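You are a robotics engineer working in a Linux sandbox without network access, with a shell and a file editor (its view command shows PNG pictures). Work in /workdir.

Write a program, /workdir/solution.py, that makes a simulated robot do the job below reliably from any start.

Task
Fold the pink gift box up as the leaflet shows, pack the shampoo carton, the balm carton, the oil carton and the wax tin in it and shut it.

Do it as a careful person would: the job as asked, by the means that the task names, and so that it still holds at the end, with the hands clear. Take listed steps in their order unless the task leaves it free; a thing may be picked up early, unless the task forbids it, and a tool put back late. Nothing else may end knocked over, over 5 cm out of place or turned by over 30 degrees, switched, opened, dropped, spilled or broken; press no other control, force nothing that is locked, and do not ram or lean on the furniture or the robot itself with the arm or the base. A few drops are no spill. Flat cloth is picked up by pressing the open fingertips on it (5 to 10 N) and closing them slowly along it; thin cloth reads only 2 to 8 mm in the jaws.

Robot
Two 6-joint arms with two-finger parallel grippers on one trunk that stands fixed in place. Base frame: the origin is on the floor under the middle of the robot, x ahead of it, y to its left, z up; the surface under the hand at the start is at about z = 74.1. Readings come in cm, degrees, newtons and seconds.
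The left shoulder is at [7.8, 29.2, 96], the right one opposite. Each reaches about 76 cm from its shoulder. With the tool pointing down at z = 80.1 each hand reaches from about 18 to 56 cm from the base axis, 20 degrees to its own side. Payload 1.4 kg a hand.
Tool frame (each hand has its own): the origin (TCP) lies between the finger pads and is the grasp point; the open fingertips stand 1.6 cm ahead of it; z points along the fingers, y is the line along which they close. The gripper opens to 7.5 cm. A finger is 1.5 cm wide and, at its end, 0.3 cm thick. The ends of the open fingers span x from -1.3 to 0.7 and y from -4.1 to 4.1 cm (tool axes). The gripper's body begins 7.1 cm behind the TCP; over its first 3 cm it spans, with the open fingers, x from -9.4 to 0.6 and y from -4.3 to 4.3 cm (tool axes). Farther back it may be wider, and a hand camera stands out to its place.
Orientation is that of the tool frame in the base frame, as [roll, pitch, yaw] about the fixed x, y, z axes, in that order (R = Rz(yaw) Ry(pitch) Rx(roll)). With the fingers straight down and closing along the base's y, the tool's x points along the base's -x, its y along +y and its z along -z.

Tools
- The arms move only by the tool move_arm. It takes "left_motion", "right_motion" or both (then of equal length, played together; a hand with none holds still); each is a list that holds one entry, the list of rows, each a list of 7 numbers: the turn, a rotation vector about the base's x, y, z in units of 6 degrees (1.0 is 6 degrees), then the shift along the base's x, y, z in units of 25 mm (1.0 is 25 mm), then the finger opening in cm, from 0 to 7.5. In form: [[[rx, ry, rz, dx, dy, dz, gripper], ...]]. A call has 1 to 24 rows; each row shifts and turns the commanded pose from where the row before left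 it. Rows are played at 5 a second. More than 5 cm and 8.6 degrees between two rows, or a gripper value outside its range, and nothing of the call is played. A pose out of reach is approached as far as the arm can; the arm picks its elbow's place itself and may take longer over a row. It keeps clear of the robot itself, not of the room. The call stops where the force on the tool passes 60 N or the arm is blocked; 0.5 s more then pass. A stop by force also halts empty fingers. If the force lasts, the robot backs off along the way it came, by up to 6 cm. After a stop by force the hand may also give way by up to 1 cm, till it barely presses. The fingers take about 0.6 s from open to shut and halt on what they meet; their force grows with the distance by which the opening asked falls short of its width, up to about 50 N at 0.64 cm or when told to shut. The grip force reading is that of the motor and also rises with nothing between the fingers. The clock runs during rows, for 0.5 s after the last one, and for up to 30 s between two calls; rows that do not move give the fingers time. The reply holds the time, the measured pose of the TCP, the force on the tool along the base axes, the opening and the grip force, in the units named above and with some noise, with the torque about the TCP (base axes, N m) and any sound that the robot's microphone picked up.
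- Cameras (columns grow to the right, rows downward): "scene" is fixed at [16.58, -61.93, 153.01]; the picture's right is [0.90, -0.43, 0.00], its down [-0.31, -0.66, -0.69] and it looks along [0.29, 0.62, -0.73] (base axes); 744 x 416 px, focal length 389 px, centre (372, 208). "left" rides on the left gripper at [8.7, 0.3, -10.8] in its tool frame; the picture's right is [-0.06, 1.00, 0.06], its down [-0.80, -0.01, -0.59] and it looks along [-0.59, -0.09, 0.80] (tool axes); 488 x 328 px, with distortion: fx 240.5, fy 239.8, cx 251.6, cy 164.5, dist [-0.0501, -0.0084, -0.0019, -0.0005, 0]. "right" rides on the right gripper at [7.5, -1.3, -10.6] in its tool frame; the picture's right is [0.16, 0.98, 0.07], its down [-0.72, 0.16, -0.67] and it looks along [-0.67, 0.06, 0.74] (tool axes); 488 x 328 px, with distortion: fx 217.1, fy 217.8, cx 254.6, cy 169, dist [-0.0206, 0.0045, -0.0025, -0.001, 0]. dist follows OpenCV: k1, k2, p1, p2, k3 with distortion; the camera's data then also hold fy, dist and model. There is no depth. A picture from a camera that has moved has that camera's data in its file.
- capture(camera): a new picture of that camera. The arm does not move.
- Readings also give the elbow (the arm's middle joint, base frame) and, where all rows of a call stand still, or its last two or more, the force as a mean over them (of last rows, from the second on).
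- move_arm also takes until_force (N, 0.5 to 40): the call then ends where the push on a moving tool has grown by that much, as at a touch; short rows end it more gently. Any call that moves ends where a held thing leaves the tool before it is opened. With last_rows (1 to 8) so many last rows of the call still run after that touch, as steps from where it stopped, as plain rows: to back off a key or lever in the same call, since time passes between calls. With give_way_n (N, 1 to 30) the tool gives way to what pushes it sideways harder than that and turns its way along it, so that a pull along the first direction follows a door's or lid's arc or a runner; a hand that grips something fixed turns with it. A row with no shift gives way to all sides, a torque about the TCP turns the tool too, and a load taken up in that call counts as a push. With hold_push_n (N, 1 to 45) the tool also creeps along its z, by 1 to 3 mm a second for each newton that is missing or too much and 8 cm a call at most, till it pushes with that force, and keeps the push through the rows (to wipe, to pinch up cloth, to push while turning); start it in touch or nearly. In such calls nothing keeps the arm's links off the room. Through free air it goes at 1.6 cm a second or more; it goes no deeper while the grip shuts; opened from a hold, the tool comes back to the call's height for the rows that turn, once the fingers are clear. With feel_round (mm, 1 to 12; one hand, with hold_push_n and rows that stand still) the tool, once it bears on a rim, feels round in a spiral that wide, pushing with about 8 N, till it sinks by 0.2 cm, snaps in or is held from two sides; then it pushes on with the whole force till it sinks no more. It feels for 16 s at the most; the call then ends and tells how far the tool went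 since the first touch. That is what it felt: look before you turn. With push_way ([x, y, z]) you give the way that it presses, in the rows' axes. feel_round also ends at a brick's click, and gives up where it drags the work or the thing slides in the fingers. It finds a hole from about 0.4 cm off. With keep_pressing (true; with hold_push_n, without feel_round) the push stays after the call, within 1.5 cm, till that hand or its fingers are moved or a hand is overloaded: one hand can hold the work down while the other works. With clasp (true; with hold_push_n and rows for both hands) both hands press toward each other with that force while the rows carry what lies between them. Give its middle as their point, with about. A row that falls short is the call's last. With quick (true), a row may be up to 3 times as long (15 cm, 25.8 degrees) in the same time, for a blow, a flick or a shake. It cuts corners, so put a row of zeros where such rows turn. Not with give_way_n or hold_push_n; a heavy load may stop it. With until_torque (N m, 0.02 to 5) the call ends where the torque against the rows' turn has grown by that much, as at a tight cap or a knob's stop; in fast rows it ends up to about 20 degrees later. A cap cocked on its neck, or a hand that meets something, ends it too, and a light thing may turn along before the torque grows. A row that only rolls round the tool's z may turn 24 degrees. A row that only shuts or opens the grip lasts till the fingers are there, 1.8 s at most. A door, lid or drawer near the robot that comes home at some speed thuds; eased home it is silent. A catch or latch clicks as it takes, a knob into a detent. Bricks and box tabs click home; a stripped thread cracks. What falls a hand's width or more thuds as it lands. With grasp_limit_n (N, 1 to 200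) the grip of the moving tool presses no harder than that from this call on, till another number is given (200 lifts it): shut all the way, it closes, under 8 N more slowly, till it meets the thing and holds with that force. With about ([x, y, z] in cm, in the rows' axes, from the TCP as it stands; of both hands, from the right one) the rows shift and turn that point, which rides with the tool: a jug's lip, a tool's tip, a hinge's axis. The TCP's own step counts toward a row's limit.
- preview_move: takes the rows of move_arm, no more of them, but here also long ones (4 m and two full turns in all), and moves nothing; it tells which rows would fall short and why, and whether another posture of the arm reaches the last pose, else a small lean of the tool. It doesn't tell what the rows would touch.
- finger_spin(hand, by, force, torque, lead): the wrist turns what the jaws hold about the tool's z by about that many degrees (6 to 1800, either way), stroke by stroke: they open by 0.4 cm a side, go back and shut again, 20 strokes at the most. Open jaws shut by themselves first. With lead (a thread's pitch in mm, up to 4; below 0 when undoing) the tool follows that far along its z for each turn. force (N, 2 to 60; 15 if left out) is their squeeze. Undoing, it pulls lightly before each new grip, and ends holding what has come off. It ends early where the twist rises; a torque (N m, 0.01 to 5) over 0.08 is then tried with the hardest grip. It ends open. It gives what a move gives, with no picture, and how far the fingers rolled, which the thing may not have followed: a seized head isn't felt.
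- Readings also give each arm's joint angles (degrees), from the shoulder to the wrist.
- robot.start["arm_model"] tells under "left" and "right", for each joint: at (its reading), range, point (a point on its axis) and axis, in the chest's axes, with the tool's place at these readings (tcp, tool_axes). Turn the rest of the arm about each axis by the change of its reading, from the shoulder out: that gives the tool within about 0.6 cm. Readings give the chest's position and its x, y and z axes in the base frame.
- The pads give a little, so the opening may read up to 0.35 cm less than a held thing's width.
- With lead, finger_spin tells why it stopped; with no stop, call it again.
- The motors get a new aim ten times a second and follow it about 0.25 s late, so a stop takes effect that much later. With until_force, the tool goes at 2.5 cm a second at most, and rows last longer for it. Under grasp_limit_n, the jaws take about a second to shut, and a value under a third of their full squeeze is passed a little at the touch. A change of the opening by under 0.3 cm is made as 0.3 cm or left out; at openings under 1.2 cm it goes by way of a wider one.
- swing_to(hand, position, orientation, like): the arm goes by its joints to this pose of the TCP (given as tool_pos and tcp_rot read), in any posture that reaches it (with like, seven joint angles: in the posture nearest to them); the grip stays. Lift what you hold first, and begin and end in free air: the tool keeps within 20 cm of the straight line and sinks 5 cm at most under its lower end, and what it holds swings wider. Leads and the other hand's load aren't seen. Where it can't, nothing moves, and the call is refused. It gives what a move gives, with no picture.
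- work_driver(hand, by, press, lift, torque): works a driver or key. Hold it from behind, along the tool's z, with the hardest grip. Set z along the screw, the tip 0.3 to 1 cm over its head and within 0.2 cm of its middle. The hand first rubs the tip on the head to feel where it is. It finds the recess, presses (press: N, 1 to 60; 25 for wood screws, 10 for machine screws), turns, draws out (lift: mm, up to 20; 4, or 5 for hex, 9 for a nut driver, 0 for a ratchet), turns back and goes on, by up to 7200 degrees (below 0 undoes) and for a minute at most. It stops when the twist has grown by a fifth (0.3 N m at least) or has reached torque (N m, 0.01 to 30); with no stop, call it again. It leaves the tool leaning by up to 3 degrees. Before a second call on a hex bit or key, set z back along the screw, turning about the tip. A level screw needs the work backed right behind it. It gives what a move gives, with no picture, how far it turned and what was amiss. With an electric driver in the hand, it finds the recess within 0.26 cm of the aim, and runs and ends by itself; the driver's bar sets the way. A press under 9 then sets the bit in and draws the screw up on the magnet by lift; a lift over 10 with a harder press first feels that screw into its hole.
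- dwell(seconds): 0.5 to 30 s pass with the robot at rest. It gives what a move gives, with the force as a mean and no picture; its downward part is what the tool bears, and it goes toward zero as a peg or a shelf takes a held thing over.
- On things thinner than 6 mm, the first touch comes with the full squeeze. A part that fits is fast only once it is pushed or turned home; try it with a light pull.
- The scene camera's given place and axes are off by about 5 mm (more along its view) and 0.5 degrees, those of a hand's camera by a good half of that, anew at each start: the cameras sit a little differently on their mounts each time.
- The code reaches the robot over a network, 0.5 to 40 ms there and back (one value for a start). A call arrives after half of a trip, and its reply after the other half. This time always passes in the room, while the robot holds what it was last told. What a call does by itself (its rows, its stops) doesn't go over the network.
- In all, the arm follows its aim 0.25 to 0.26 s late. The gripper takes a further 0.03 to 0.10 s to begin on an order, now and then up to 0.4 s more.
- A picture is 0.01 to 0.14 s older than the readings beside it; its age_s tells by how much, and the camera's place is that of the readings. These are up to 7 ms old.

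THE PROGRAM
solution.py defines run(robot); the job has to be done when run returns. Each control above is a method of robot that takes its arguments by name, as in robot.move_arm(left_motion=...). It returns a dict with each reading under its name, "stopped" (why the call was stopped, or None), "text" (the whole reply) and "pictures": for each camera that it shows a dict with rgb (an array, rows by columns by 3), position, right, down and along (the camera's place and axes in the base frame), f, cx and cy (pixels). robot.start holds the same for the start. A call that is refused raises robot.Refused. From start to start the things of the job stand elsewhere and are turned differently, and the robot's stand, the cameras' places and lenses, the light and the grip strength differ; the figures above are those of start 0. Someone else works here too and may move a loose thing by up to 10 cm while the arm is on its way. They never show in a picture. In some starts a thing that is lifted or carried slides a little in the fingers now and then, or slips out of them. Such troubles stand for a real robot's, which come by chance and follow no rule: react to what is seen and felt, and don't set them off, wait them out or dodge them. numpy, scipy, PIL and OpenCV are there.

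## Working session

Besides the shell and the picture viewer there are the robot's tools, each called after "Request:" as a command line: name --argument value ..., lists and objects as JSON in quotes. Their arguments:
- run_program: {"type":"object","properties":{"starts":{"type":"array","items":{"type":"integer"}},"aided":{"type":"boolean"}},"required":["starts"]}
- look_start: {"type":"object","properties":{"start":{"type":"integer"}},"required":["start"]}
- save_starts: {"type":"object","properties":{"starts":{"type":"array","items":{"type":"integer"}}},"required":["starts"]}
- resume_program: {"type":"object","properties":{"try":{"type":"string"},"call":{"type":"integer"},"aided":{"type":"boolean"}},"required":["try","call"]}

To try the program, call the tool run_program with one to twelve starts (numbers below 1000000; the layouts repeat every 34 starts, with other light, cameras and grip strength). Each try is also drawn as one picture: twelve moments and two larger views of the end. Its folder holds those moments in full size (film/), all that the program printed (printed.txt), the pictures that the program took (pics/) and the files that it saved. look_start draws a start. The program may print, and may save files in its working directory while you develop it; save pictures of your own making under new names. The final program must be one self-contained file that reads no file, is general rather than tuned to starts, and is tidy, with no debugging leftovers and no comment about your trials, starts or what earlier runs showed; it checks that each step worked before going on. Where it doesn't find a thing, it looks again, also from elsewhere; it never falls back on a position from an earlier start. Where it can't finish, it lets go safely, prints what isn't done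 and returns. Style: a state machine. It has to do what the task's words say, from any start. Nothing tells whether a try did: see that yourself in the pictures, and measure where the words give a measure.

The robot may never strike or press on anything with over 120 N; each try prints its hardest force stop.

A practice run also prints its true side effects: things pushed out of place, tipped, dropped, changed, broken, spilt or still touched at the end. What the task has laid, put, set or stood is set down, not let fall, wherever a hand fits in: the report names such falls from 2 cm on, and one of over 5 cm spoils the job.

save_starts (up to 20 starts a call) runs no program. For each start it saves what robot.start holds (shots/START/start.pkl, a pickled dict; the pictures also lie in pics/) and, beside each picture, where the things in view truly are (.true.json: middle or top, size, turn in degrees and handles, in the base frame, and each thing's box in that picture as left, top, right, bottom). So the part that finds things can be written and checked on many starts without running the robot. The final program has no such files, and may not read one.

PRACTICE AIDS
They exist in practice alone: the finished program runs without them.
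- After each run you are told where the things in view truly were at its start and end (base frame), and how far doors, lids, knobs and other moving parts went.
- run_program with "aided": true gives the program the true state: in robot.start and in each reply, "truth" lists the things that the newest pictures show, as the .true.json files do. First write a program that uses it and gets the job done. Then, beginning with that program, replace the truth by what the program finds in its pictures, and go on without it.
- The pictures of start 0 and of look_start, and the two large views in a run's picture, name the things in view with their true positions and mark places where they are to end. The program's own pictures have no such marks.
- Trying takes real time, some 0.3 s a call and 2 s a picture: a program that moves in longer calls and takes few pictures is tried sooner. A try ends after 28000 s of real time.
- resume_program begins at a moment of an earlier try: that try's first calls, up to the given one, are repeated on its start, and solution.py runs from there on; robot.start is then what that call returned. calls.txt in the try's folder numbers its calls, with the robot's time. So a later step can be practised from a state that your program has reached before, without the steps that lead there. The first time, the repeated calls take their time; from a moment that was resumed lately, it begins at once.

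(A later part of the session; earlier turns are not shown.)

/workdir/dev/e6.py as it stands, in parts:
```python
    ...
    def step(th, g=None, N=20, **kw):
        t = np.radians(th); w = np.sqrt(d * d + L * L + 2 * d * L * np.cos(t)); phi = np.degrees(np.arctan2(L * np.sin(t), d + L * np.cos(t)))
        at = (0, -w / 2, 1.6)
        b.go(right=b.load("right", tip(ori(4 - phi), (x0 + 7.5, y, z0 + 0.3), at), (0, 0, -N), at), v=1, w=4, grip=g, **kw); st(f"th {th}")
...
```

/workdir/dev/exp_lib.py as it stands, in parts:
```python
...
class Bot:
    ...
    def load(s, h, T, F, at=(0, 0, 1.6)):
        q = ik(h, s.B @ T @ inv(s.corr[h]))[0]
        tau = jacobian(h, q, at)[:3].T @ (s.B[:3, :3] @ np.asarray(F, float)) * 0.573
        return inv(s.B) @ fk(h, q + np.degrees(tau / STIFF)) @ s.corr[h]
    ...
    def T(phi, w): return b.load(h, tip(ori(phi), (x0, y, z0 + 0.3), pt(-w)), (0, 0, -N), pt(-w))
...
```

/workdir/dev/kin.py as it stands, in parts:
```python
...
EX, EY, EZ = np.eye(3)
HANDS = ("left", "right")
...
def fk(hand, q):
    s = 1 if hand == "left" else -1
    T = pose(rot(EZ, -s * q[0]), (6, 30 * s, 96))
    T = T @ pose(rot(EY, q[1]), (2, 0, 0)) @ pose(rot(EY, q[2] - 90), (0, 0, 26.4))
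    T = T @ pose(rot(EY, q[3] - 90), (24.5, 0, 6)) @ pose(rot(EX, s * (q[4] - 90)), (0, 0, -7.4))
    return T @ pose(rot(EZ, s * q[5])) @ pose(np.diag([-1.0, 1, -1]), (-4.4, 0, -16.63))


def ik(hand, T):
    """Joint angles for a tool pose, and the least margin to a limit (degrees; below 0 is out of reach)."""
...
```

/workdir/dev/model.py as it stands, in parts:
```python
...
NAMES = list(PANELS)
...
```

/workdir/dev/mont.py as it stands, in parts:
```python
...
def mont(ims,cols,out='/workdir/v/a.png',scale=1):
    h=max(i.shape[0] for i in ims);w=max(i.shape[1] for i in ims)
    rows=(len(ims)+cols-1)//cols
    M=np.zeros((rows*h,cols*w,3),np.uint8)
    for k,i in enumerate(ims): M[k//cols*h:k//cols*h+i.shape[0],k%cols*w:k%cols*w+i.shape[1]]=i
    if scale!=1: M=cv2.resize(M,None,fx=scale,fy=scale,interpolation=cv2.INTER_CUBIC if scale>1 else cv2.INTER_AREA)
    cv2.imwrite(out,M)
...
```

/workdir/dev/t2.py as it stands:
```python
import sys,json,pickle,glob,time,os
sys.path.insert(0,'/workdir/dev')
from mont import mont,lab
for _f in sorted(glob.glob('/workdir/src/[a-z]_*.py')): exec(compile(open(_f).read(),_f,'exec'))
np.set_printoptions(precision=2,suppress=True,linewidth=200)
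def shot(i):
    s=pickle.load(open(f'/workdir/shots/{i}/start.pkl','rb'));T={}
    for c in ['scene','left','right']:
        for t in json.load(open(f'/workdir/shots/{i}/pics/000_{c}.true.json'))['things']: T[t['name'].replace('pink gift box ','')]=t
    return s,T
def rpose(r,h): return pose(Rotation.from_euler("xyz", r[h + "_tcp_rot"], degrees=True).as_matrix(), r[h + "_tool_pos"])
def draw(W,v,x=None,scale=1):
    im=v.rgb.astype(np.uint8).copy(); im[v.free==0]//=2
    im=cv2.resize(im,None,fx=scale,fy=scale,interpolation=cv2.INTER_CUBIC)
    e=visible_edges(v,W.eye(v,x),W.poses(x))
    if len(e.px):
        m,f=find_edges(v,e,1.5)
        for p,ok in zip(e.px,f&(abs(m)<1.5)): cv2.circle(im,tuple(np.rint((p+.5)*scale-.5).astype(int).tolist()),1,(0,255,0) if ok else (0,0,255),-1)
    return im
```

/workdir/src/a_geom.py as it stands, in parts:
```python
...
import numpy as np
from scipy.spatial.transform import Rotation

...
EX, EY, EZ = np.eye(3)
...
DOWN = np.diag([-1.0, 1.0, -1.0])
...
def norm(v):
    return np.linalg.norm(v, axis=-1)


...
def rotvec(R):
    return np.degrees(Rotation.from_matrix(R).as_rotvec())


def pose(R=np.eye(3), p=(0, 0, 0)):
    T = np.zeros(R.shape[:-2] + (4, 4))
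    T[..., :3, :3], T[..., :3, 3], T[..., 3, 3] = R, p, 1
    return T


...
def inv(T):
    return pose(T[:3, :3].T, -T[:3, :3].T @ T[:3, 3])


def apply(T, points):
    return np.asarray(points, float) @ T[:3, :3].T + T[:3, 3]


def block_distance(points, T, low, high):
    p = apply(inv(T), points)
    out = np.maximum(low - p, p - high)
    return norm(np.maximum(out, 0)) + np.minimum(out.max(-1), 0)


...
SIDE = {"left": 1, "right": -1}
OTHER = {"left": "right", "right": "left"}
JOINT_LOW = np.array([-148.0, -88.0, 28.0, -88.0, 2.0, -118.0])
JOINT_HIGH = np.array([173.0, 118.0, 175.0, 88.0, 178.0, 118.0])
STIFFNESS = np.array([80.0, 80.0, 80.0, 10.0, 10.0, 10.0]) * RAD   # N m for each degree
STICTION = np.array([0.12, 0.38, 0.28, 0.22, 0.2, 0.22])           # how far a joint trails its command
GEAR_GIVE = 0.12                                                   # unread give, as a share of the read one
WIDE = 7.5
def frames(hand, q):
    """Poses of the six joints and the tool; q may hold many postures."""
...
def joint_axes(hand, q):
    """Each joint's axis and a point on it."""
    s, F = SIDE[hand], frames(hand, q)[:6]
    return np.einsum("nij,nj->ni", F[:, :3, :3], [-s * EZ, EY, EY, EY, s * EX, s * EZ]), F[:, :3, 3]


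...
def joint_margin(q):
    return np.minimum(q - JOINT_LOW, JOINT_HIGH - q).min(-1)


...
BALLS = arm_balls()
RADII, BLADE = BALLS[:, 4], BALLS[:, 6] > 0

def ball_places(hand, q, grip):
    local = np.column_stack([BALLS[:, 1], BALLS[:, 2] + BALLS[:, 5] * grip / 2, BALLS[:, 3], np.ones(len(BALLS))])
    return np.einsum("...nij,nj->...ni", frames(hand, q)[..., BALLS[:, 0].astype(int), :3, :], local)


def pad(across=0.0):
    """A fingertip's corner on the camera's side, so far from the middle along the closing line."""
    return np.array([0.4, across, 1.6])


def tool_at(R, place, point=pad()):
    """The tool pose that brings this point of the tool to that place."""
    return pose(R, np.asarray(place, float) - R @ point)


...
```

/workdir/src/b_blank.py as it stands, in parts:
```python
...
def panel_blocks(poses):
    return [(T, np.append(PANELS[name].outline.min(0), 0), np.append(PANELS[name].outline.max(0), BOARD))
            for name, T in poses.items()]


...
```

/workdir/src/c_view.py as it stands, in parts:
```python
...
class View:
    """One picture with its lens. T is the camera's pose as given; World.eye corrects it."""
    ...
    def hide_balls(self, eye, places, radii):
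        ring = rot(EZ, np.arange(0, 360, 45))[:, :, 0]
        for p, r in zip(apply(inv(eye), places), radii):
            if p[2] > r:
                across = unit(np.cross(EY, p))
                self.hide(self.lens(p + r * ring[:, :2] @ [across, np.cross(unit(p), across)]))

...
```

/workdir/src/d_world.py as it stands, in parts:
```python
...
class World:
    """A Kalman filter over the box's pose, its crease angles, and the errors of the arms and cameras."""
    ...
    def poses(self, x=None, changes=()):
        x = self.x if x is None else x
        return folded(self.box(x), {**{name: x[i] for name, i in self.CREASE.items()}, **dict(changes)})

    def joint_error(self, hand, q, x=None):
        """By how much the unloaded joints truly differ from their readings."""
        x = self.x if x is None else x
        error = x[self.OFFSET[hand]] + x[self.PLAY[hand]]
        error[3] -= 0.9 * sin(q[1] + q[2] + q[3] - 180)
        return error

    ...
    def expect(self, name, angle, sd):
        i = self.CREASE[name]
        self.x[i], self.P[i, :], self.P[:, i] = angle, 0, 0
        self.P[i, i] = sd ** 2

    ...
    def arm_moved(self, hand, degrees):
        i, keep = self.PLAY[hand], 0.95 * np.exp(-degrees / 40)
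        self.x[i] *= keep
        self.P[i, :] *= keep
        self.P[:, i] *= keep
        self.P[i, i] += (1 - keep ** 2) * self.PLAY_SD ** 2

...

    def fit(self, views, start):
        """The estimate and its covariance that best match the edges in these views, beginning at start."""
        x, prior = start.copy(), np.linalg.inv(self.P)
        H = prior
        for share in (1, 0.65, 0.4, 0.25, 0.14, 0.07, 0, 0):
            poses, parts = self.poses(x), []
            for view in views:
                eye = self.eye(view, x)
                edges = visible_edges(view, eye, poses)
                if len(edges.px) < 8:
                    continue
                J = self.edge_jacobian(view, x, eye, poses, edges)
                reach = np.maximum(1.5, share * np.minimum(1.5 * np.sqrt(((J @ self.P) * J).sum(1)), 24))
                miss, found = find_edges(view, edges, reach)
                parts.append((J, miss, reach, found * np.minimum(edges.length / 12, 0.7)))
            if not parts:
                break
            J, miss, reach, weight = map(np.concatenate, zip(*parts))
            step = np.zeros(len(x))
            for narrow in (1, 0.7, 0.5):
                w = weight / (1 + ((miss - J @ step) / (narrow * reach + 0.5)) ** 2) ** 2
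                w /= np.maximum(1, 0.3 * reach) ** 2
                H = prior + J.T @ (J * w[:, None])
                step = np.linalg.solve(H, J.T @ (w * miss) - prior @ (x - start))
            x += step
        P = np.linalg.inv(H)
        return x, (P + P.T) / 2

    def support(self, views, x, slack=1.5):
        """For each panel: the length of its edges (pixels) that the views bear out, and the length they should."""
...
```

View /workdir/start0/pics/000_scene.png

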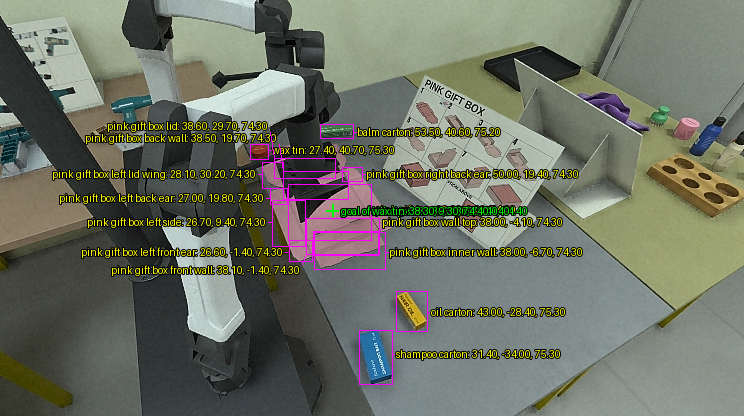

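```bash
cd /workdir; cat dev/e10.py; ls v; cat shots/14/pics/000_scene.true.json | head -c 5000; cat dev/mont.py
```

```text
def main(robot):
    b = Bot(robot); b.quiet = True
    b.cap("right"); b.look("left"); b.look("right")
    Z = rot(EZ, 90) @ D
    def ori(beta): return rot(EY, -beta) @ rot(EX, 25) @ Z
    y = -4; at = (0.3, 0.3, 1.6)
    b.go(right=tip(ori(15), (-15.5, y, 5), at), grip=0)
    RL = rot(EX, -40) @ rot(EZ, -25) @ D
    b.go(left=tip(RL, (1, 6, 4)), grip=0, hold=1)
    b.look("left")
    H = tip(RL, (1, 6, 0.5))
    b.go(left=H, v=1)
    b.go(left=b.load("left", H, (-2, 0, -18)), v=1)
    b.look("right")
    def st(tag):
        P("  ", tag, apply(b.at("right"), at), np.array(b.last["right_ft_force"]).round(1), tstr(b.last))
    def T(beta, x, z, F=(0, 0, 0)): return b.load("right", tip(ori(beta), (x, y, z), at), F, at)
    def go(tag, L, v=0.7, hold=0):
        b.go(right=L, v=v, w=5 if v < 1 else 8, hold=hold); st(tag)
    def arc(a, r=4.74, o=1.0): return -9.16 - r * np.cos(np.radians(a)), z0 + r * np.sin(np.radians(a)) - o
    go("down", T(15, -15, -0.3)); z0 = apply(b.at("right"), at)[2]
    go("in", T(15, -13.5, z0 + 0.3, (7, 0, 0)))
    go("60", [T(15, *arc(30), (7, 0, 1)), T(15, *arc(45), (6, 0, 0)), T(15, -10.5, z0 + 2.3, (4, 0, -1))])
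    def follow(a, n, say):
        for i in range(n):
            G = tip(ori(np.clip(90 - a, -10, 15)), (arc(a, 3.2, 0)[0], y, arc(a, 3.2, 0)[1] + 0.2), at)
            dq = ik("right", b.cmd["right"])[0] - ik("right", b.meas("right"))[0]
            b.go(right=inv(b.B) @ fk("right", ik("right", b.B @ G @ inv(b.corr["right"]))[0] + 0.85 * dq) @ b.corr["right"], v=1)
        if say: st(f"a {a}")
    def rel(a):
        go("rel", [T(0, *arc(x, 3.2, 0)) for x in range(a - 20, 79, -20)] + [T(15, -13.5, z0 + 1.8)], hold=2)
    def wait(t):
        robot.dwell(seconds=t); P("   wait", t, tstr(b.cap("right")))
    for top, t in ((160, 0), (160, 0), (160, 0), (160, 5), (160, 30), (160, 30), (175, 30), (130, 0)):
        go("app", T(10, -10, z0 + 2.5, (5, 0, 0)))
        for a in range(85, top + 1, 15): follow(a, 1 + (a == top), a == top)
        if t: wait(t)
        rel(top)
    wait(30); wait(30)
    b.save()
a.png
b.png
blank.png
{"time_s": 0.0, "things": [{"name": "pink gift box", "centre": [39.6, -3.4, 74.2], "size": [18.3, 16.3, 0.3], "yaw": -9.0, "tilt": 0, "foot_top_z": [74.1, 74.4], "box": [405, 151, 497, 248]}, {"name": "shampoo carton", "centre": [37.3, -35.5, 75.2], "size": [10.7, 4.7, 2.3], "yaw": -90.0, "tilt": 0, "foot_top_z": [74.1, 76.4], "box": [587, 153, 644, 191]}, {"name": "pink gift box inside", "top": [39.6, -3.3, 74.4], "size": [15.6, 12.6], "yaw": -9.0}, {"name": "balm carton", "centre": [54.0, 34.3, 75.1], "size": [11.3, 3.9, 2.1], "yaw": 18.0, "tilt": 0, "foot_top_z": [74.1, 76.2], "box": [224, 142, 270, 201]}, {"name": "oil carton", "centre": [52.1, -31.5, 75.1], "size": [7.8, 2.5, 2.1], "yaw": -6.0, "tilt": 0, "foot_top_z": [74.1, 76.2]}, {"name": "wax tin", "centre": [44.3, 46.0, 75.2], "size": [5.3, 5.3, 2.3], "yaw": -179.0, "tilt": 0, "foot_top_z":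 [74.1, 76.4], "box": [180, 217, 210, 246]}, {"name": "pink gift box left lid wing", "centre": [32.6, 18.8, 74.2], "handles": [[31.5, 20.1, 74.2]], "moves": "turns", "axis": [0.16, 0.99, 0.0], "pivot": [34.3, 18.2, 74.2], "now": 0.0, "shut_open": [90.0, 0.0], "box": [319, 247, 385, 272]}, {"name": "pink gift box lid", "centre": [42.9, 16.8, 74.2], "moves": "turns", "axis": [0.99, -0.16, 0.0], "pivot": [41.7, 9.3, 74.2], "now": 0.0, "shut_open": [90.0, 0.0], "box": [322, 161, 388, 252]}, {"name": "pink gift box left back ear", "centre": [29.9, 8.8, 74.2], "handles": [[31.2, 10.6, 74.2]], "moves": "turns", "axis": [0.99, -0.16, 0.0], "pivot": [29.4, 6.2, 74.2], "now": 0.0, "shut_open": [90.0, 0.0], "box": [386, 249, 416, 272]}, {"name": "pink gift box lid flap", "centre": [44.4, 26.3, 74.2], "handles": [[44.6, 27.4, 74.2]], "moves": "turns", "axis": [0.99, -0.16, 0.0], "pivot": [44.1, 24.4, 74.2], "now": 0.0, "shut_open": [90.0, 0.0]}, {"name": "pink gift box back wall", "centre": [41.3, 7.0, 74.2], "moves": "turns", "axis": [0.99, -0.16, 0.0], "pivot": [40.9, 4.6, 74.2], "now": -0.0, "shut_open": [90.0, 0.0], "box": [380, 157, 413, 250]}, {"name": "pink gift box left front ear", "centre": [26.5, -12.2, 74.2], "handles": [[27.1, -14.6, 74.2]], "moves": "turns", "axis": [-0.99, 0.16, 0.0], "pivot": [26.9, -9.3, 74.2], "now": -0.0, "shut_open": [90.0, 0.0], "box": [496, 241, 529, 265]}, {"name": "pink gift box wall top", "centre": [37.5, -16.5, 74.2], "moves": "turns", "axis": [-0.99, 0.16, 0.0], "pivot": [37.5, -16.1, 74.2], "now": -0.0, "shut_open": [90.0, 0.0], "box": [510, 151, 525, 239]}, {"name": "pink gift box right lid wing", "centre": [53.3, 15.5, 74.2], "handles": [[54.8, 16.3, 74.2]], "moves": "turns", "axis": [-0.16, -0.99, 0.0], "pivot": [51.5, 15.5, 74.2], "now":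 0.0, "shut_open": [90.0, 0.0], "box": [352, 144, 378, 162]}, {"name": "pink gift box front wall", "centre": [37.9, -13.8, 74.2], "moves": "turns", "axis": [-0.99, 0.16, 0.0], "pivot": [38.3, -11.5, 74.2], "now": -0.0, "shut_open": [90.0, 0.0], "box": [486, 149, 522, 242]}, {"name": "pink gift box inner wall", "centre": [37.0, -19.1, 74.2], "handles": [[36.8, -20.6, 74.2]], "moves": "turns", "axis": [-0.99, 0.16, 0.0], "pivot": [37.4, -16.8, 74.2], "now": 0.0, "shut_open": [90.0, 0.0], "box": [513, 151, 548, 238]}]}import sys,pickle,cv2,numpy as np,glob
def mont(ims,cols,out='/workdir/v/a.png',scale=1):
    h=max(i.shape[0] for i in ims);w=max(i.shape[1] for i in ims)
    rows=(len(ims)+cols-1)//cols
    M=np.zeros((rows*h,cols*w,3),np.uint8)
    for k,i in enumerate(ims): M[k//cols*h:k//cols*h+i.shape[0],k%cols*w:k%cols*w+i.shape[1]]=i
    if scale!=1: M=cv2.resize(M,None,fx=scale,fy=scale,interpolation=cv2.INTER_CUBIC if scale>1 else cv2.INTER_AREA)
    cv2.imwrite(out,M)
def lab(im,t):
    im=np.ascontiguousarray(im[:,:,::-1]); cv2.putText(im,str(t),(3,14),0,0.5,(0,255,255),1); return im
```

View /workdir/v/blank.png

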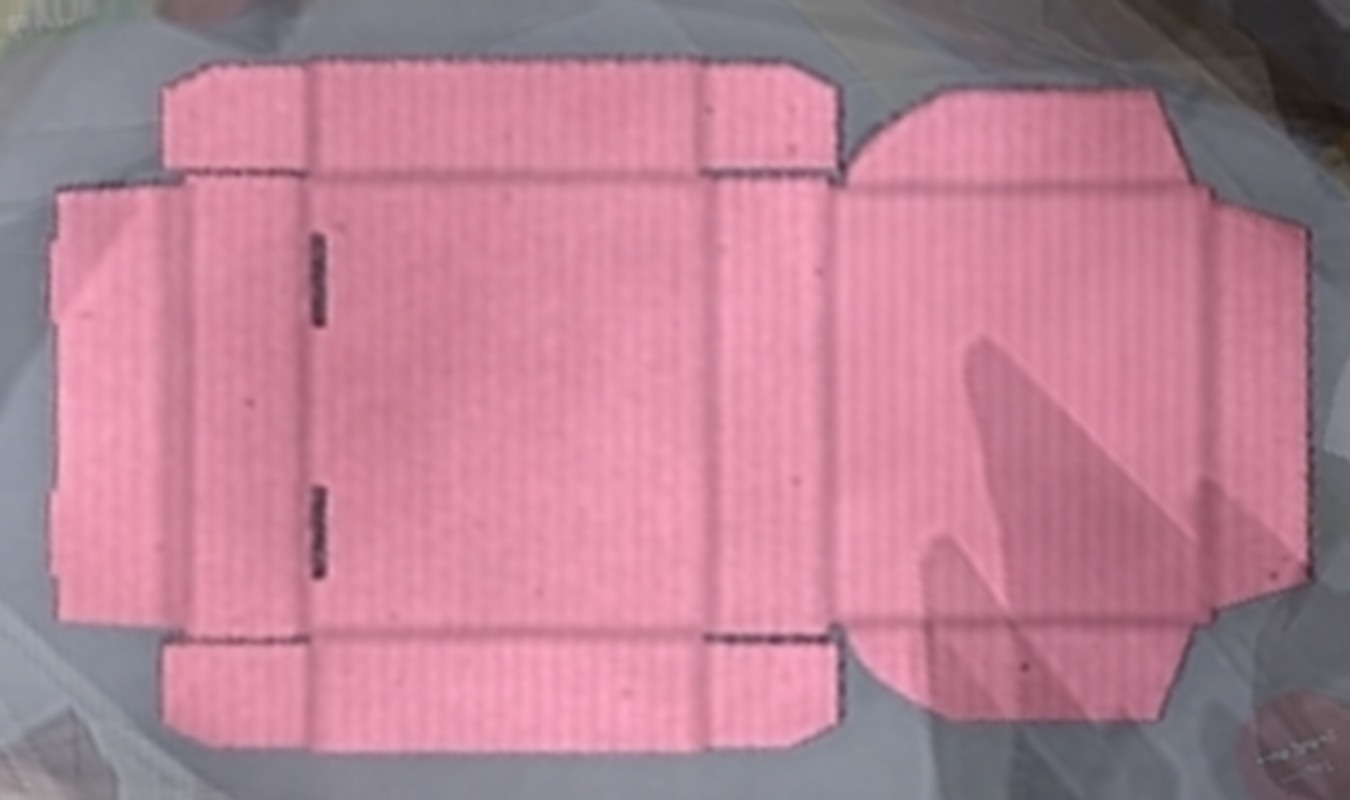

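```bash
cd /workdir; ls runs/021_start14 runs/021_start14/film runs/021_start14/pics; cat dev/cam.py | head -80
```

```text
runs/021_start14:
calls.txt
film
film.png
log.pkl
out.txt
pics
printed.txt
solution.py

runs/021_start14/film:
00_114s.png
01_115s.png
02_131s.png
03_141s.png
04_158s.png
05_167s.png
06_191s.png
07_224s.png
08_268s.png
09_312s.png
10_388s.png
11_388s.png

runs/021_start14/pics:
107_scene.json
107_scene.png
108_right.json
108_right.png
109_left.json
109_left.png
110_right.json
110_right.png
113_left.json
113_left.png
117_right.json
117_right.png
163_right.json
163_right.png
176_right.json
176_right.png
189_right.json
189_right.png
202_right.json
202_right.png
213_right.json
213_right.png
216_right.json
216_right.png


class View:
    """One picture with its lens and its camera pose (camera to base)."""

    def __init__(self, pic):
        self.rgb = np.asarray(pic["rgb"], np.uint8)
        self.h, self.w = self.rgb.shape[:2]
        u, _, vt = np.linalg.svd(np.column_stack([pic["right"], pic["down"], pic["along"]]))
        self.T = pose(u @ vt, pic["position"])
        self.f = np.array([pic["f"], pic.get("fy") or pic["f"]], float)
        self.c = np.array([pic["cx"], pic["cy"]], float) - 0.5
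        self.dist = np.zeros(5) if pic.get("dist") is None else np.asarray(pic["dist"], float)

    def lens(self, P):
        z = np.maximum(P[..., 2], 0.5)
        x, y = P[..., 0] / z, P[..., 1] / z
        k1, k2, p1, p2, k3 = self.dist
        r = np.minimum(x * x + y * y, 2.6)
        g = 1 + r * (k1 + r * (k2 + r * k3))
        xc, yc = np.clip(x, -1.6, 1.6), np.clip(y, -1.6, 1.6)
        u = x * g + 2 * p1 * xc * yc + p2 * (r + 2 * xc * xc)
        v = y * g + p1 * (r + 2 * yc * yc) + 2 * p2 * xc * yc
        return np.stack([u, v], -1) * self.f + self.c

    def project(self, pts, T=None):
        return self.lens(apply(inv(self.T if T is None else T), pts))

    def rays(self, px):
        K = np.array([[self.f[0], 0, self.c[0]], [0, self.f[1], self.c[1]], [0, 0, 1]])
        n = cv2.undistortPoints(np.asarray(px, float).reshape(-1, 1, 2), K, self.dist).reshape(-1, 2)
        return np.column_stack([n, np.ones(len(n))])

    def on_plane(self, px, z, T=None):
        T = self.T if T is None else T
        d = self.rays(px) @ T[:3, :3].T
        return T[:3, 3] + d * ((z - T[2, 3]) / np.minimum(d[:, 2], -1e-3))[:, None]
```

```bash
cd /workdir; python3 -c "
import cv2,glob
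a=cv2.imread('runs/021_start14/film/04_158s.png');print(a.shape)
b=cv2.imread('shots/0/pics/000_scene.png')[60:260,370:570];b=cv2.resize(b,None,fx=3.5,fy=3.5,interpolation=cv2.INTER_CUBIC)
import sys;sys.path.insert(0,'dev')
from mont import mont
mont([a,b],2)
"
```

```text
(400, 640, 3)
```

View /workdir/v/a.png

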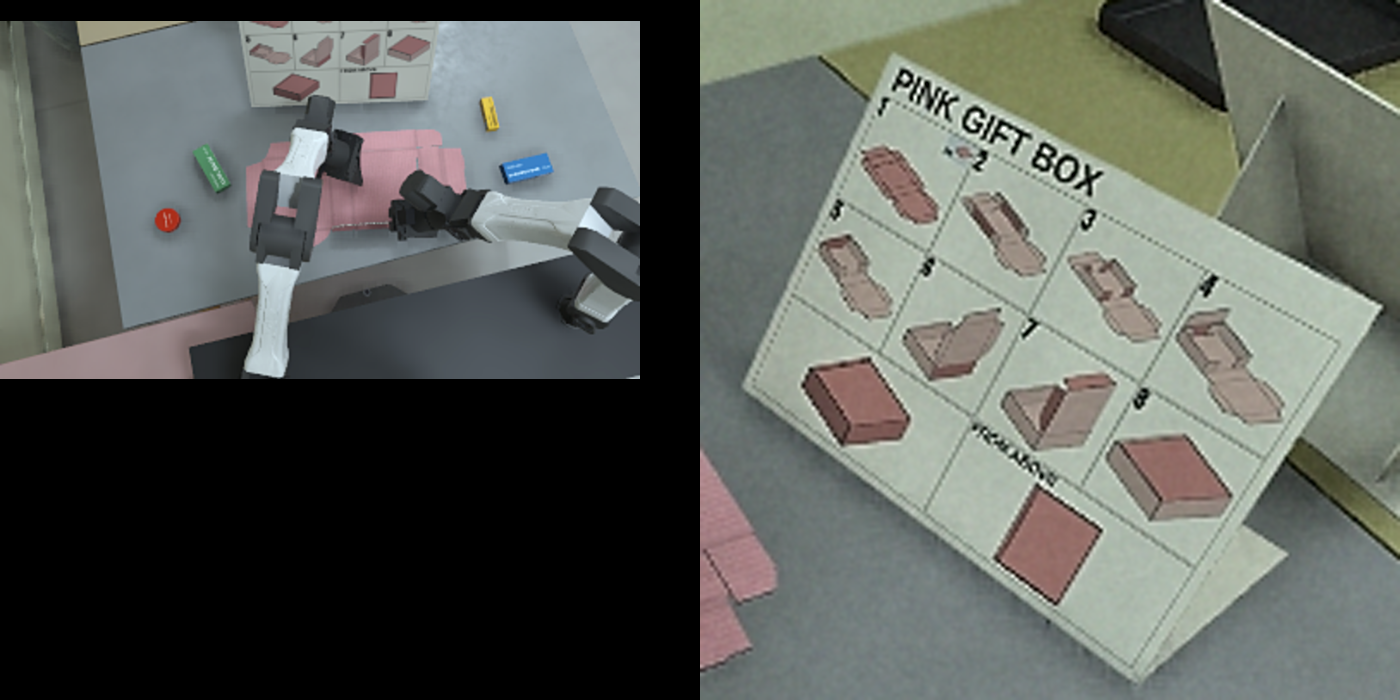

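```bash
cd /workdir; cat dev/e11.py | head -40; python3 - <<'E'
exec(open('dev/t2.py').read())
for d in ('022_start14','022_start17','022_start5'):
    L=pickle.load(open(f'runs/{d}/cal.pkl','rb'))
    print(type(L),len(L), (L[1].keys() if isinstance(L[1],dict) else type(L[1])))
    break
E
cat runs/021_start14/out.txt | sed 's/  */ /g' | head -20
```

```text
def main(robot):
    b = Bot(robot); b.quiet = True
    rng = np.random.default_rng(2)
    S = []
    for h, s in zip(HANDS, (1, -1)):
        park(b, other(h))
        q0 = ik(h, b.cmd[h])[0]
        n = 0
        while n < 22:
            a = rng.uniform(0, 360)
            T = pose(rot(rot(EZ, a) @ EX, rng.uniform(0, 45)) @ rot(EZ, -s * 30 + rng.uniform(-110, 110)) @ D, apply(b.B, rng.uniform((-11, -14, 6), (11, 25, 14))))
            q, m = ik(h, T)
            if m < 5 or q[2] < 35 or s * T[1, 3] < -14 or apply(T, (9, 0, -12))[0] < 21 or apply(T, (-9, 0, -7))[0] < 21: continue
            n += 1
            k = int(np.ceil(abs(q - q0).max() / 15))
            b.go(**{h: [inv(b.B) @ fk(h, q0 + (q - q0) * (i + 1) / k) for i in range(k)]}, hold=2, grip=float(rng.choice([0, 3, 7.5])))
            r = b.cap(h)
            S.append(dict(h=h, q0=q0, q=q, last={k: v for k, v in b.last.items() if k != "pictures"}, pic=r["pictures"][h], truth=r.get("truth")))
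            q0 = q
    pickle.dump((b.B, S), open("cal.pkl", "wb"))
<class 'tuple'> 2 <class 'list'>
look left [-0.1 0.06 0.36 -0.4 -2.4 0.69] 169 170 [0.14 0.15 0.21]
look right [ 1.72 -1.2 -0.59 -4.94 -0.37 0.35] 134 136 [0.11 0.12 0.2 ]
look left [-0.81 -0.07 0.23 1.35 -1.02 0.14] 122 132 [0.21 0.12 0.08]
look right [ 0.2 -0.73 -0.59 -1.38 -0.36 1.02] 96 102 [0.18 0.2 0.34]
 down [-14.76 -3.76 0.27] [-1.3 -0.9 3.2] box [40.4, -3.6, 74.2] y-10 t0 side-=18
 in [-13.24 -4.16 0.9 ] [-7.3 0. 0.2] box [40.4, -3.6, 74.2] y-10 t0 side-=21
 60 [-12.07 -4.2 2.43] [-9.8 -0.4 4.7] box [40.5, -3.6, 74.2] y-10 t0 side-=46
 app [-11.25 -4.24 2.92] [-9.8 -0.3 5.2] box [40.5, -3.6, 74.2] y-10 t0 side-=58
 a 160 [-6.19 -3.98 1.89] [-4.6 -3.5 6.8] box [40.5, -3.6, 74.2] y-10 t0 side-=136 fear-=-2 bear-=-2
 rel [-13.32 -3.91 2.37] [-1. -1. 1.3] box [40.5, -3.6, 74.2] y-10 t0 side-=73 fear-=-1 bear-=-1
 app [-8.22 -3.67 3.81] [-2.6 -0.8 -1.3] box [40.5, -3.6, 74.2] y-10 t0 side-=100 fear-=-1 bear-=-1
 a 160 [-6.1 -3.82 2.02] [-2.1 -0.5 6. ] box [40.5, -3.6, 74.2] y-10 t0 side-=136 fear-=-3 bear-=-3
 rel [-13.27 -3.8 2.37] [ 0. 0.8 -0.1] box [40.5, -3.6, 74.2] y-10 t0 side-=76 fear-=-1 bear-=-1
 app [-8.1 -3.75 3.74] [-2.6 -0.8 -1. ] box [40.5, -3.6, 74.2] y-10 t0 side-=102 fear-=-1 bear-=-1
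 a 160 [-6.09 -3.84 1.98] [-1.2 -1.4 6.6] box [40.5, -3.6, 74.2] y-10 t0 side-=136 fear-=-3 bear-=-2
 rel [-13.14 -3.81 2.36] [ 0.9 -0.3 -0.8] box [40.5, -3.6, 74.2] y-10 t0 side-=78 fear-=-1 bear-=-1
 app [-8.21 -3.6 3.67] [-1.4 -0.9 -0.7] box [40.5, -3.6, 74.2] y-10 t0 side-=101 fear-=-1 bear-=-1
 a 160 [-6.08 -3.86 1.99] [-3.2 -0.7 5.7] box [40.5, -3.6, 74.2] y-10 t0 side-=136 fear-=-2 bear-=-2
 wait 5 box [40.5, -3.6, 74.2] y-10 t0 side-=136 fear-=-2 bear-=-2
 rel [-13.18 -3.84 2.38] [ 0.6 0.7 -0.4] box [40.5, -3.6, 74.2] y-10 t0 side-=80 fear-=-1 bear-=-1
```

```bash
cd /workdir; python3 - <<'E'
exec(open('dev/t2.py').read())
for d in ('022_start14','022_start17','022_start5'):
    B,S=pickle.load(open(f'runs/{d}/cal.pkl','rb'))
    for h in HANDS:
        E=[];G=[]
        for s in S:
            if s['h']!=h: continue
            r=ik(h,rpose(s['last'],h)); E.append(r-s['q']+STICTION*np.sign(s['q']-s['q0']))
            ax,pt=joint_axes(h,r); p=apply(fk(h,r),(-2,0,-10))
            G.append((np.cross(p-pt,-EZ)*ax).sum(1)/100/STIFFNESS)
        E=np.array(E);G=np.array(G); m=(E*G).sum()/(G*G).sum()
        print(d,h,E.mean(0),E.std(0),'m %.2f'%m,np.sqrt(((E-m*G)**2).mean(0)), (E*G).sum(0)/((G*G).sum(0)+1e-9))
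E
grep -h "stopped\|Stopped" runs/*/out.txt runs/*/printed.txt runs/*/calls.txt 2>/dev/null| cut -c1-220 | sort | uniq -c | sort -rn | head -8; python3 -c "
import pickle;s=pickle.load(open('/workdir/shots/14/start.pkl','rb'));print(s.keys())"
```

```text
022_start14 left [ 0.09  0.3  -0.34  0.15 -0.04  0.12] [0.12 0.25 0.57 0.44 0.13 0.24] m 0.29 [0.15 0.33 0.69 0.45 0.14 0.27] [ 0.    0.99 -2.08  0.74  0.    0.26]
022_start14 right [-0.1  -0.09  0.03  0.14 -0.04 -0.09] [0.18 0.27 0.41 0.35 0.15 0.18] m 0.02 [0.2  0.28 0.42 0.37 0.16 0.2 ] [ 0.   -0.33  0.18  0.48  0.21  2.2 ]
022_start17 left [ 0.15 -0.1   0.29 -0.21  0.01  0.23] [0.14 0.29 0.4  0.33 0.12 0.17] m 0.07 [0.2  0.32 0.49 0.4  0.12 0.29] [ 0.   -0.27  1.72 -0.22  0.23 -1.4 ]
022_start17 right [ 0.06  0.22  0.03 -0.18  0.    0.1 ] [0.19 0.33 0.6  0.44 0.17 0.26] m 0.51 [0.19 0.34 0.6  0.47 0.17 0.27] [0.   0.69 0.1  0.47 0.25 1.83]
022_start5 left [ 0.12  0.1  -0.24  0.25  0.05  0.13] [0.16 0.22 0.29 0.25 0.15 0.12] m 0.01 [0.2  0.25 0.38 0.35 0.15 0.17] [ 0.    0.39 -1.29  0.15 -0.06  0.99]
022_start5 right [-0.06  0.1   0.12 -0.19 -0.03 -0.09] [0.09 0.13 0.27 0.29 0.1  0.16] m 0.21 [0.11 0.13 0.28 0.36 0.11 0.18] [ 0.    0.33  0.81 -0.15 -0.07  0.76]
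      1 {'stopped': None, 'text': 'right hand would fall short: row 4, 5, 6 (row 4: joint 4 at its end (1 is at the shoulder); short by 2.0 cm and 0.0 degrees; no clear posture reaches the last pose from here)', 'right hand woul
      1 {'stopped': None, 'text': 'right hand would fall short: row 1 (row 1: joint 4 at its end (1 is at the shoulder); short by 12.0 cm and 0.0 degrees; no clear posture reaches the last pose from here)', 'right hand would fal
      1 ['stopped', 'text', 'taken', 'truth', 'pictures']
      1 ['stopped', 'text', 'clock', 'left_tool_pos', 'left_tcp_rot', 'left_ft_force', 'left_ft_torque', 'left_grip_width', 'left_gripper_force', 'left_joint angles', 'left_elbow', 'right_tool_pos', 'right_tcp_rot', 'right_ft_fo
      1   >> stopped in row 1 (right hand): the force on the tool passed its limit at 111 N (the readings are from after the stop); the commanded pose is now the measured one
dict_keys(['stopped', 'text', 'clock', 'left_tool_pos', 'left_tcp_rot', 'left_ft_force', 'left_ft_torque', 'left_grip_width', 'left_gripper_force', 'left_joint angles', 'left_elbow', 'right_tool_pos', 'right_tcp_rot', 'right_ft_force', 'right_ft_torque', 'right_grip_width', 'right_gripper_force', 'right_joint angles', 'right_elbow', 'chest position', 'chest axes', 'pictures', 'arm_model'])
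```

```bash
cd /workdir; python3 - <<'E'
s=open('src/d_world.py').read()
s=s.replace('''    def fit(self, views, start):
        """The estimate and its covariance that best match the edges in these views, beginning at start."""
''','''    def fit(self, views, start, skip=()):
        """The estimate and its covariance that best match the edges in these views, but for the skipped panels."""
        counts = ~CARRIES[[NAMES.index(name) for name in skip]].any(0)
''').replace("found * np.minimum(edges.length / 12, 0.7)","found * counts[edges.panel] * np.minimum(edges.length / 12, 0.7)")
s+='''
    def scan(self, views, x, name, angles):
        """The angle of this crease that the views bear out best."""
        x, scores = x.copy(), []
        for x[self.CREASE[name]] in angles:
            hit, due = self.support(views, x, 2.5)
            scores.append((hit - 0.4 * due).sum())
        return angles[int(np.argmax(scores))]

    def observe(self, views, doubts):
        """Takes in the views; doubts gives the range of each crease whose angle is not known."""
        if doubts:
            x = self.fit(views, self.x, doubts)[0]
            for name, (low, high) in doubts.items():
                x[self.CREASE[name]] = self.scan(views, x, name, np.arange(low, high + 1, 3.0))
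                self.expect(name, x[self.CREASE[name]], 3)
        self.x, self.P = self.fit(views, self.x)
'''
open('src/d_world.py','w').write(s)
E
cat > src/e_rig.py <<'E'


# ---------------------------------------------------------------- moving

class Setback(Exception):
    """A step went wrong and may be tried again."""


class Step(namedtuple("Step", "T grip force point", defaults=((0, 0, 0), pad()))):
    """A true tool pose and an opening, with the force that this point of the tool is to exert there."""

    def raised(self, height):
        return Step(pose(p=(0, 0, height)) @ self.T, self.grip, point=self.point)

    def load(self, hand, q):
        """By how much the soft joints must be commanded beyond q to give that force."""
        if not np.any(self.force):
            return np.zeros(6)
        axes, points = joint_axes(hand, q)
        return (np.cross(apply(self.T, self.point) - points, self.force) * axes).sum(1) / 100 / STIFFNESS


class Arm:
    def __init__(self, robot, hand, world):
        self.robot, self.hand, self.world = robot, hand, world
        self.sag, self.way = np.zeros(6), np.zeros(6)
        self.take(robot.start)
        self.grip = float(np.clip(self.width, 0, WIDE))
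        self.forget_command()

    @staticmethod
    def pose_read(reply, hand):
        return pose(Rotation.from_euler("xyz", reply[hand + "_tcp_rot"], degrees=True).as_matrix(),
                    reply[hand + "_tool_pos"])

    def take(self, reply):
        self.read = ik(self.hand, self.pose_read(reply, self.hand))
        self.width = reply[self.hand + "_grip_width"]
        self.force = np.array(reply[self.hand + "_ft_force"], float)

    def forget_command(self):
        self.command, self.aim, self.load = self.read, self.read, np.zeros(6)

    def bend(self):
        lag = self.read - self.command
        return GEAR_GIVE * lag + 0.1 * np.tanh(lag / 0.2)

    def error(self):
        return self.world.joint_error(self.hand, self.read)

    def joints(self):
        return self.read + self.bend() + self.error()

    def place(self):
        return fk(self.hand, self.joints())

    def balls(self):
        return ball_places(self.hand, self.joints(), self.width)

    def here(self):
        return Step(self.place(), self.grip)

    def rows_to(self, step, speed):
        """Rows that lead straight to the step, at most speed cm each."""
        start, load, grip = fk(self.hand, self.aim + self.error()), self.load, self.grip
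        turn = rotvec(step.T[:3, :3] @ start[:3, :3].T)
        shift = apply(step.T, step.point) - apply(start, step.point)
        more = step.load(self.hand, ik(self.hand, step.T)) - load
        n = int(max(norm(shift) / speed, (norm(turn) + norm(more)) / min(3 + 2 * speed, 7),
                    abs(step.grip - grip) / (2 * speed))) + 1
        rows = []
        for t in np.arange(1, n + 1) / n:
            R = cv2.Rodrigues(np.radians(t * turn))[0] @ start[:3, :3]
            q = ik(self.hand, tool_at(R, apply(start, step.point) + t * shift, step.point))
            aim = q - self.world.joint_error(self.hand, q)
            self.way = np.clip(self.way + (aim - self.aim) / 0.15, -1, 1)
            self.aim, self.load, self.grip = aim, load + t * more, grip + t * (step.grip - grip)
            command = aim + (1 + GEAR_GIVE) * self.load - self.sag + STICTION * self.way
            rows += self.rows_for(np.clip(command, JOINT_LOW - 1, JOINT_HIGH + 1))
        return rows

    def rows_for(self, command):
        before, after = fk(self.hand, [self.command, command])
        turn, shift = rotvec(after[:3, :3] @ before[:3, :3].T), after[:3, 3] - before[:3, 3]
        n = int(max(norm(turn) / 8.4, norm(shift) / 4.8)) + 1
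        self.command = command
        return [[*(turn / 6 / n).tolist(), *(shift / 2.5 / n).tolist(), float(np.clip(self.grip, 0, WIDE))]] * n

    def go(self, *steps, speed=1.0, rest=0, **options):
        before = self.read
        rows = [row for step in steps for row in self.rows_to(step, speed)] + self.rows_for(self.command) * rest
        for first in range(0, len(rows), 24):
            reply = self.robot.move_arm(**{self.hand + "_motion": [rows[first:first + 24]]}, **options)
            self.take(reply)
            if reply["stopped"] or "out of reach" in reply["text"]:
                self.forget_command()
                raise Setback(f"the {self.hand} arm was stopped")
        self.world.arm_moved(self.hand, abs(self.read - before).max())

    def glide(self, *steps, speed=3.0, **options):
        """A move that ends in free air, and so shows how far the joints sag."""
        self.go(*steps, speed=speed, rest=1, **options)
        self.sag += np.clip(0.7 * (self.read - self.aim), -0.7, 0.7)

    def miss(self, step):
        return apply(self.place(), step.point) - apply(step.T, step.point)

    def settle(self, step, speed=1.5):
        for _ in range(3):
            self.glide(step, speed=speed)
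            if norm(self.miss(step)) < 0.15:
                break


class Rig:
    """Both arms and the cameras, and the room they have."""

    def __init__(self, robot):
        self.robot = robot
        self.world = World({hand: inv(Arm.pose_read(robot.start, hand)) @ View(hand, robot.start["pictures"][hand]).T
                            for hand in HANDS})
        self.arms = {hand: Arm(robot, hand, self.world) for hand in HANDS}
        self.fence = None

    def picture(self, camera):
        view = View(camera, self.robot.capture(camera=camera)["pictures"][camera])
        if camera in HANDS:
            arm = self.arms[camera]
            view.read = arm.read = ik(camera, view.T @ inv(self.world.mounts[camera]))
            view.bend = arm.bend()
        eye = self.world.eye(view)
        for hand, arm in self.arms.items():
            view.hide_balls(eye, arm.balls(), RADII + (0.1 if hand == camera else 0.7))
            if camera == "scene":
                base, _, elbow = frames(hand, arm.joints())[:3, :3, 3]
                view.hide_balls(eye, np.vstack([np.linspace(base, elbow, 7), base - 6 * EZ]), [5] * 8)
        return view

    def look(self, cameras=(*HANDS, "scene"), doubts=None):
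        views = [self.picture(camera) for camera in cameras]
        self.world.observe(views, doubts or {})
        return views

    def standing(self):
        """Blocks for the goods and for the panels that rise from the table."""
        table = self.world.x[2]
        return [block for block in panel_blocks(self.world.poses())
                if apply(block[0], block[1:])[:, 2].max() > table + 1] + [good.block() for good in self.world.goods.values()]

    def room(self, hand, steps, blocks=(), blades=False):
        """The least room (cm) that these steps leave to the joints' ends and to all around; and the arm's balls."""
        q = np.array([ik(hand, step.T) for step in steps])
        room = joint_margin(q - self.arms[hand].error()).min() / 3
        if room < -3:
            return room, None
        loaded = q + [step.load(hand, posture) for step, posture in zip(steps, q)]
        balls = ball_places(hand, q, np.array([step.grip for step in steps]))
        x, z = balls[..., 0], balls[..., 2]
        height = z - self.world.x[2]
        gaps = [room, joint_margin(loaded - self.arms[hand].error()) / 3, (height - RADII)[:, ~BLADE],
                (x - RADII - np.interp(z, (90, 100), (16, 14)))[:, BALLS[:, 0] == 6],
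                0.25 * height - apply(inv(self.fence), balls)[..., 0] - RADII]
        gaps += [(block_distance(balls, *block) - RADII)[:, blades | ~BLADE] for block in blocks]
        return min(np.min(gap) for gap in gaps), balls

    @staticmethod
    def apart(balls, others):
        """The room between two arms, over any number of postures of each."""
        a, b = balls.reshape(-1, 3), others.reshape(-1, 3)
        return (cdist(a, b) - np.resize(RADII, len(a))[:, None] - np.resize(RADII, len(b))).min() - 3

    def rank(self, options, blocks=(), blades=False):
        """Options (cost, hand, steps, payload) as (room, cost, hand, balls, payload), the best first."""
        ranked = [(*self.room(hand, steps, blocks, blades), cost, hand, payload) for cost, hand, steps, payload in options]
        ranked = [(room, cost, hand, balls, payload) for room, balls, cost, hand, payload in ranked if room > -1]
        return sorted(ranked, key=lambda option: option[1] - self.comfort(option[0]))

    @staticmethod
    def comfort(room):
        return -6 * np.exp(-room)

    def choose(self, works, holds):
        """The best pair of ranked options that go with each other, and how good it is."""
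        best = (-np.inf, None, None)
        for room, cost, hand, balls, work in works:
            for room2, cost2, hand2, balls2, hold in holds:
                score = self.comfort(room) + self.comfort(room2) - cost - cost2
                if score <= best[0]:
                    break
                if hand2 != hand:
                    score += self.comfort(self.apart(balls, balls2) / 2)
                    best = max(best, (score, work, hold), key=lambda pair: pair[0])
        return best

    def over(self, step):
        """The step, lifted clear of all that stands on the table."""
        tops = [apply(T, list(itertools.product(*zip(low, high))))[:, 2].max() for T, low, high in self.standing()]
        lift = min(max(tops + [self.world.x[2] + 3]), self.world.x[2] + 9) + 2.5 - apply(step.T, pad())[2]
        return step.raised(max(lift, 0))

    def parked(self, hand):
        return Step(pose(DOWN, (32, 36 * SIDE[hand], self.world.x[2] + 19)), self.arms[hand].grip)

    def route(self, hand, start, goal):
        """Steps from one pose to another by the joints, never sinking below the lower end."""
        a, b = ik(hand, start.T), ik(hand, goal.T)
        shares = np.linspace(0, 1, int(abs(b - a).max() / 12) + 2)
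        steps = [Step(fk(hand, a + t * (b - a)), start.grip + t * (goal.grip - start.grip)) for t in shares]
        heights = np.array([apply(step.T, pad())[2] for step in steps])
        return [step.raised(max(min(heights[[0, -1]]) - z, 0)) for step, z in zip(steps, heights)]

    def travel(self, **goals):
        """Brings the hands to these steps in free air, one at a time, by the shortest way with room."""
        blocks, best = self.standing(), (-np.inf, [])
        for parks in ((), ("left",), ("right",), HANDS, HANDS[::-1]):
            for order in itertools.permutations(goals):
                now, legs, room = {hand: arm.here() for hand, arm in self.arms.items()}, [], np.inf
                for hand, goal in [(hand, self.parked(hand)) for hand in parks] + [(hand, goals[hand]) for hand in order]:
                    steps, still = self.route(hand, now[hand], goal), now[OTHER[hand]]
                    free, balls = self.room(hand, steps[1:], blocks, True)
                    if balls is not None:
                        free = min(free, self.apart(balls, ball_places(OTHER[hand], ik(OTHER[hand], still.T), still.grip)) / 2)
                    room, now[hand] = min(room, free), goal
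                    legs.append((hand, steps[1:]))
                score = self.comfort(room) - 0.1 * sum(len(steps) for _, steps in legs)
                if set(parks) <= set(goals) and score > best[0]:
                    best = (score, legs)
        for hand, steps in best[1]:
            self.arms[hand].glide(*steps, speed=4.0)

    def lift(self, *hands):
        for hand in hands:
            self.arms[hand].glide(self.over(self.arms[hand].here()), speed=2.0)
E
python3 - <<'E'
s=open('/workdir/src/a_geom.py').read()
s=s.replace("from scipy.spatial.transform","from scipy.spatial.distance import cdist\nfrom scipy.spatial.transform")
a=s.index("def ball_places");b=s.index("def pad(")
s=s[:a]+'''def ball_places(hand, q, grip):
    F = frames(hand, q)[..., BALLS[:, 0].astype(int), :3, :]
    local = BALLS[:, 1:4] + np.multiply.outer(grip / 2, np.outer(BALLS[:, 5], EY))
    return np.einsum("...ij,...j->...i", F[..., :3], local) + F[..., 3]


'''+s[b:]
open('/workdir/src/a_geom.py','w').write(s)
E
```

```text
(no output)
```

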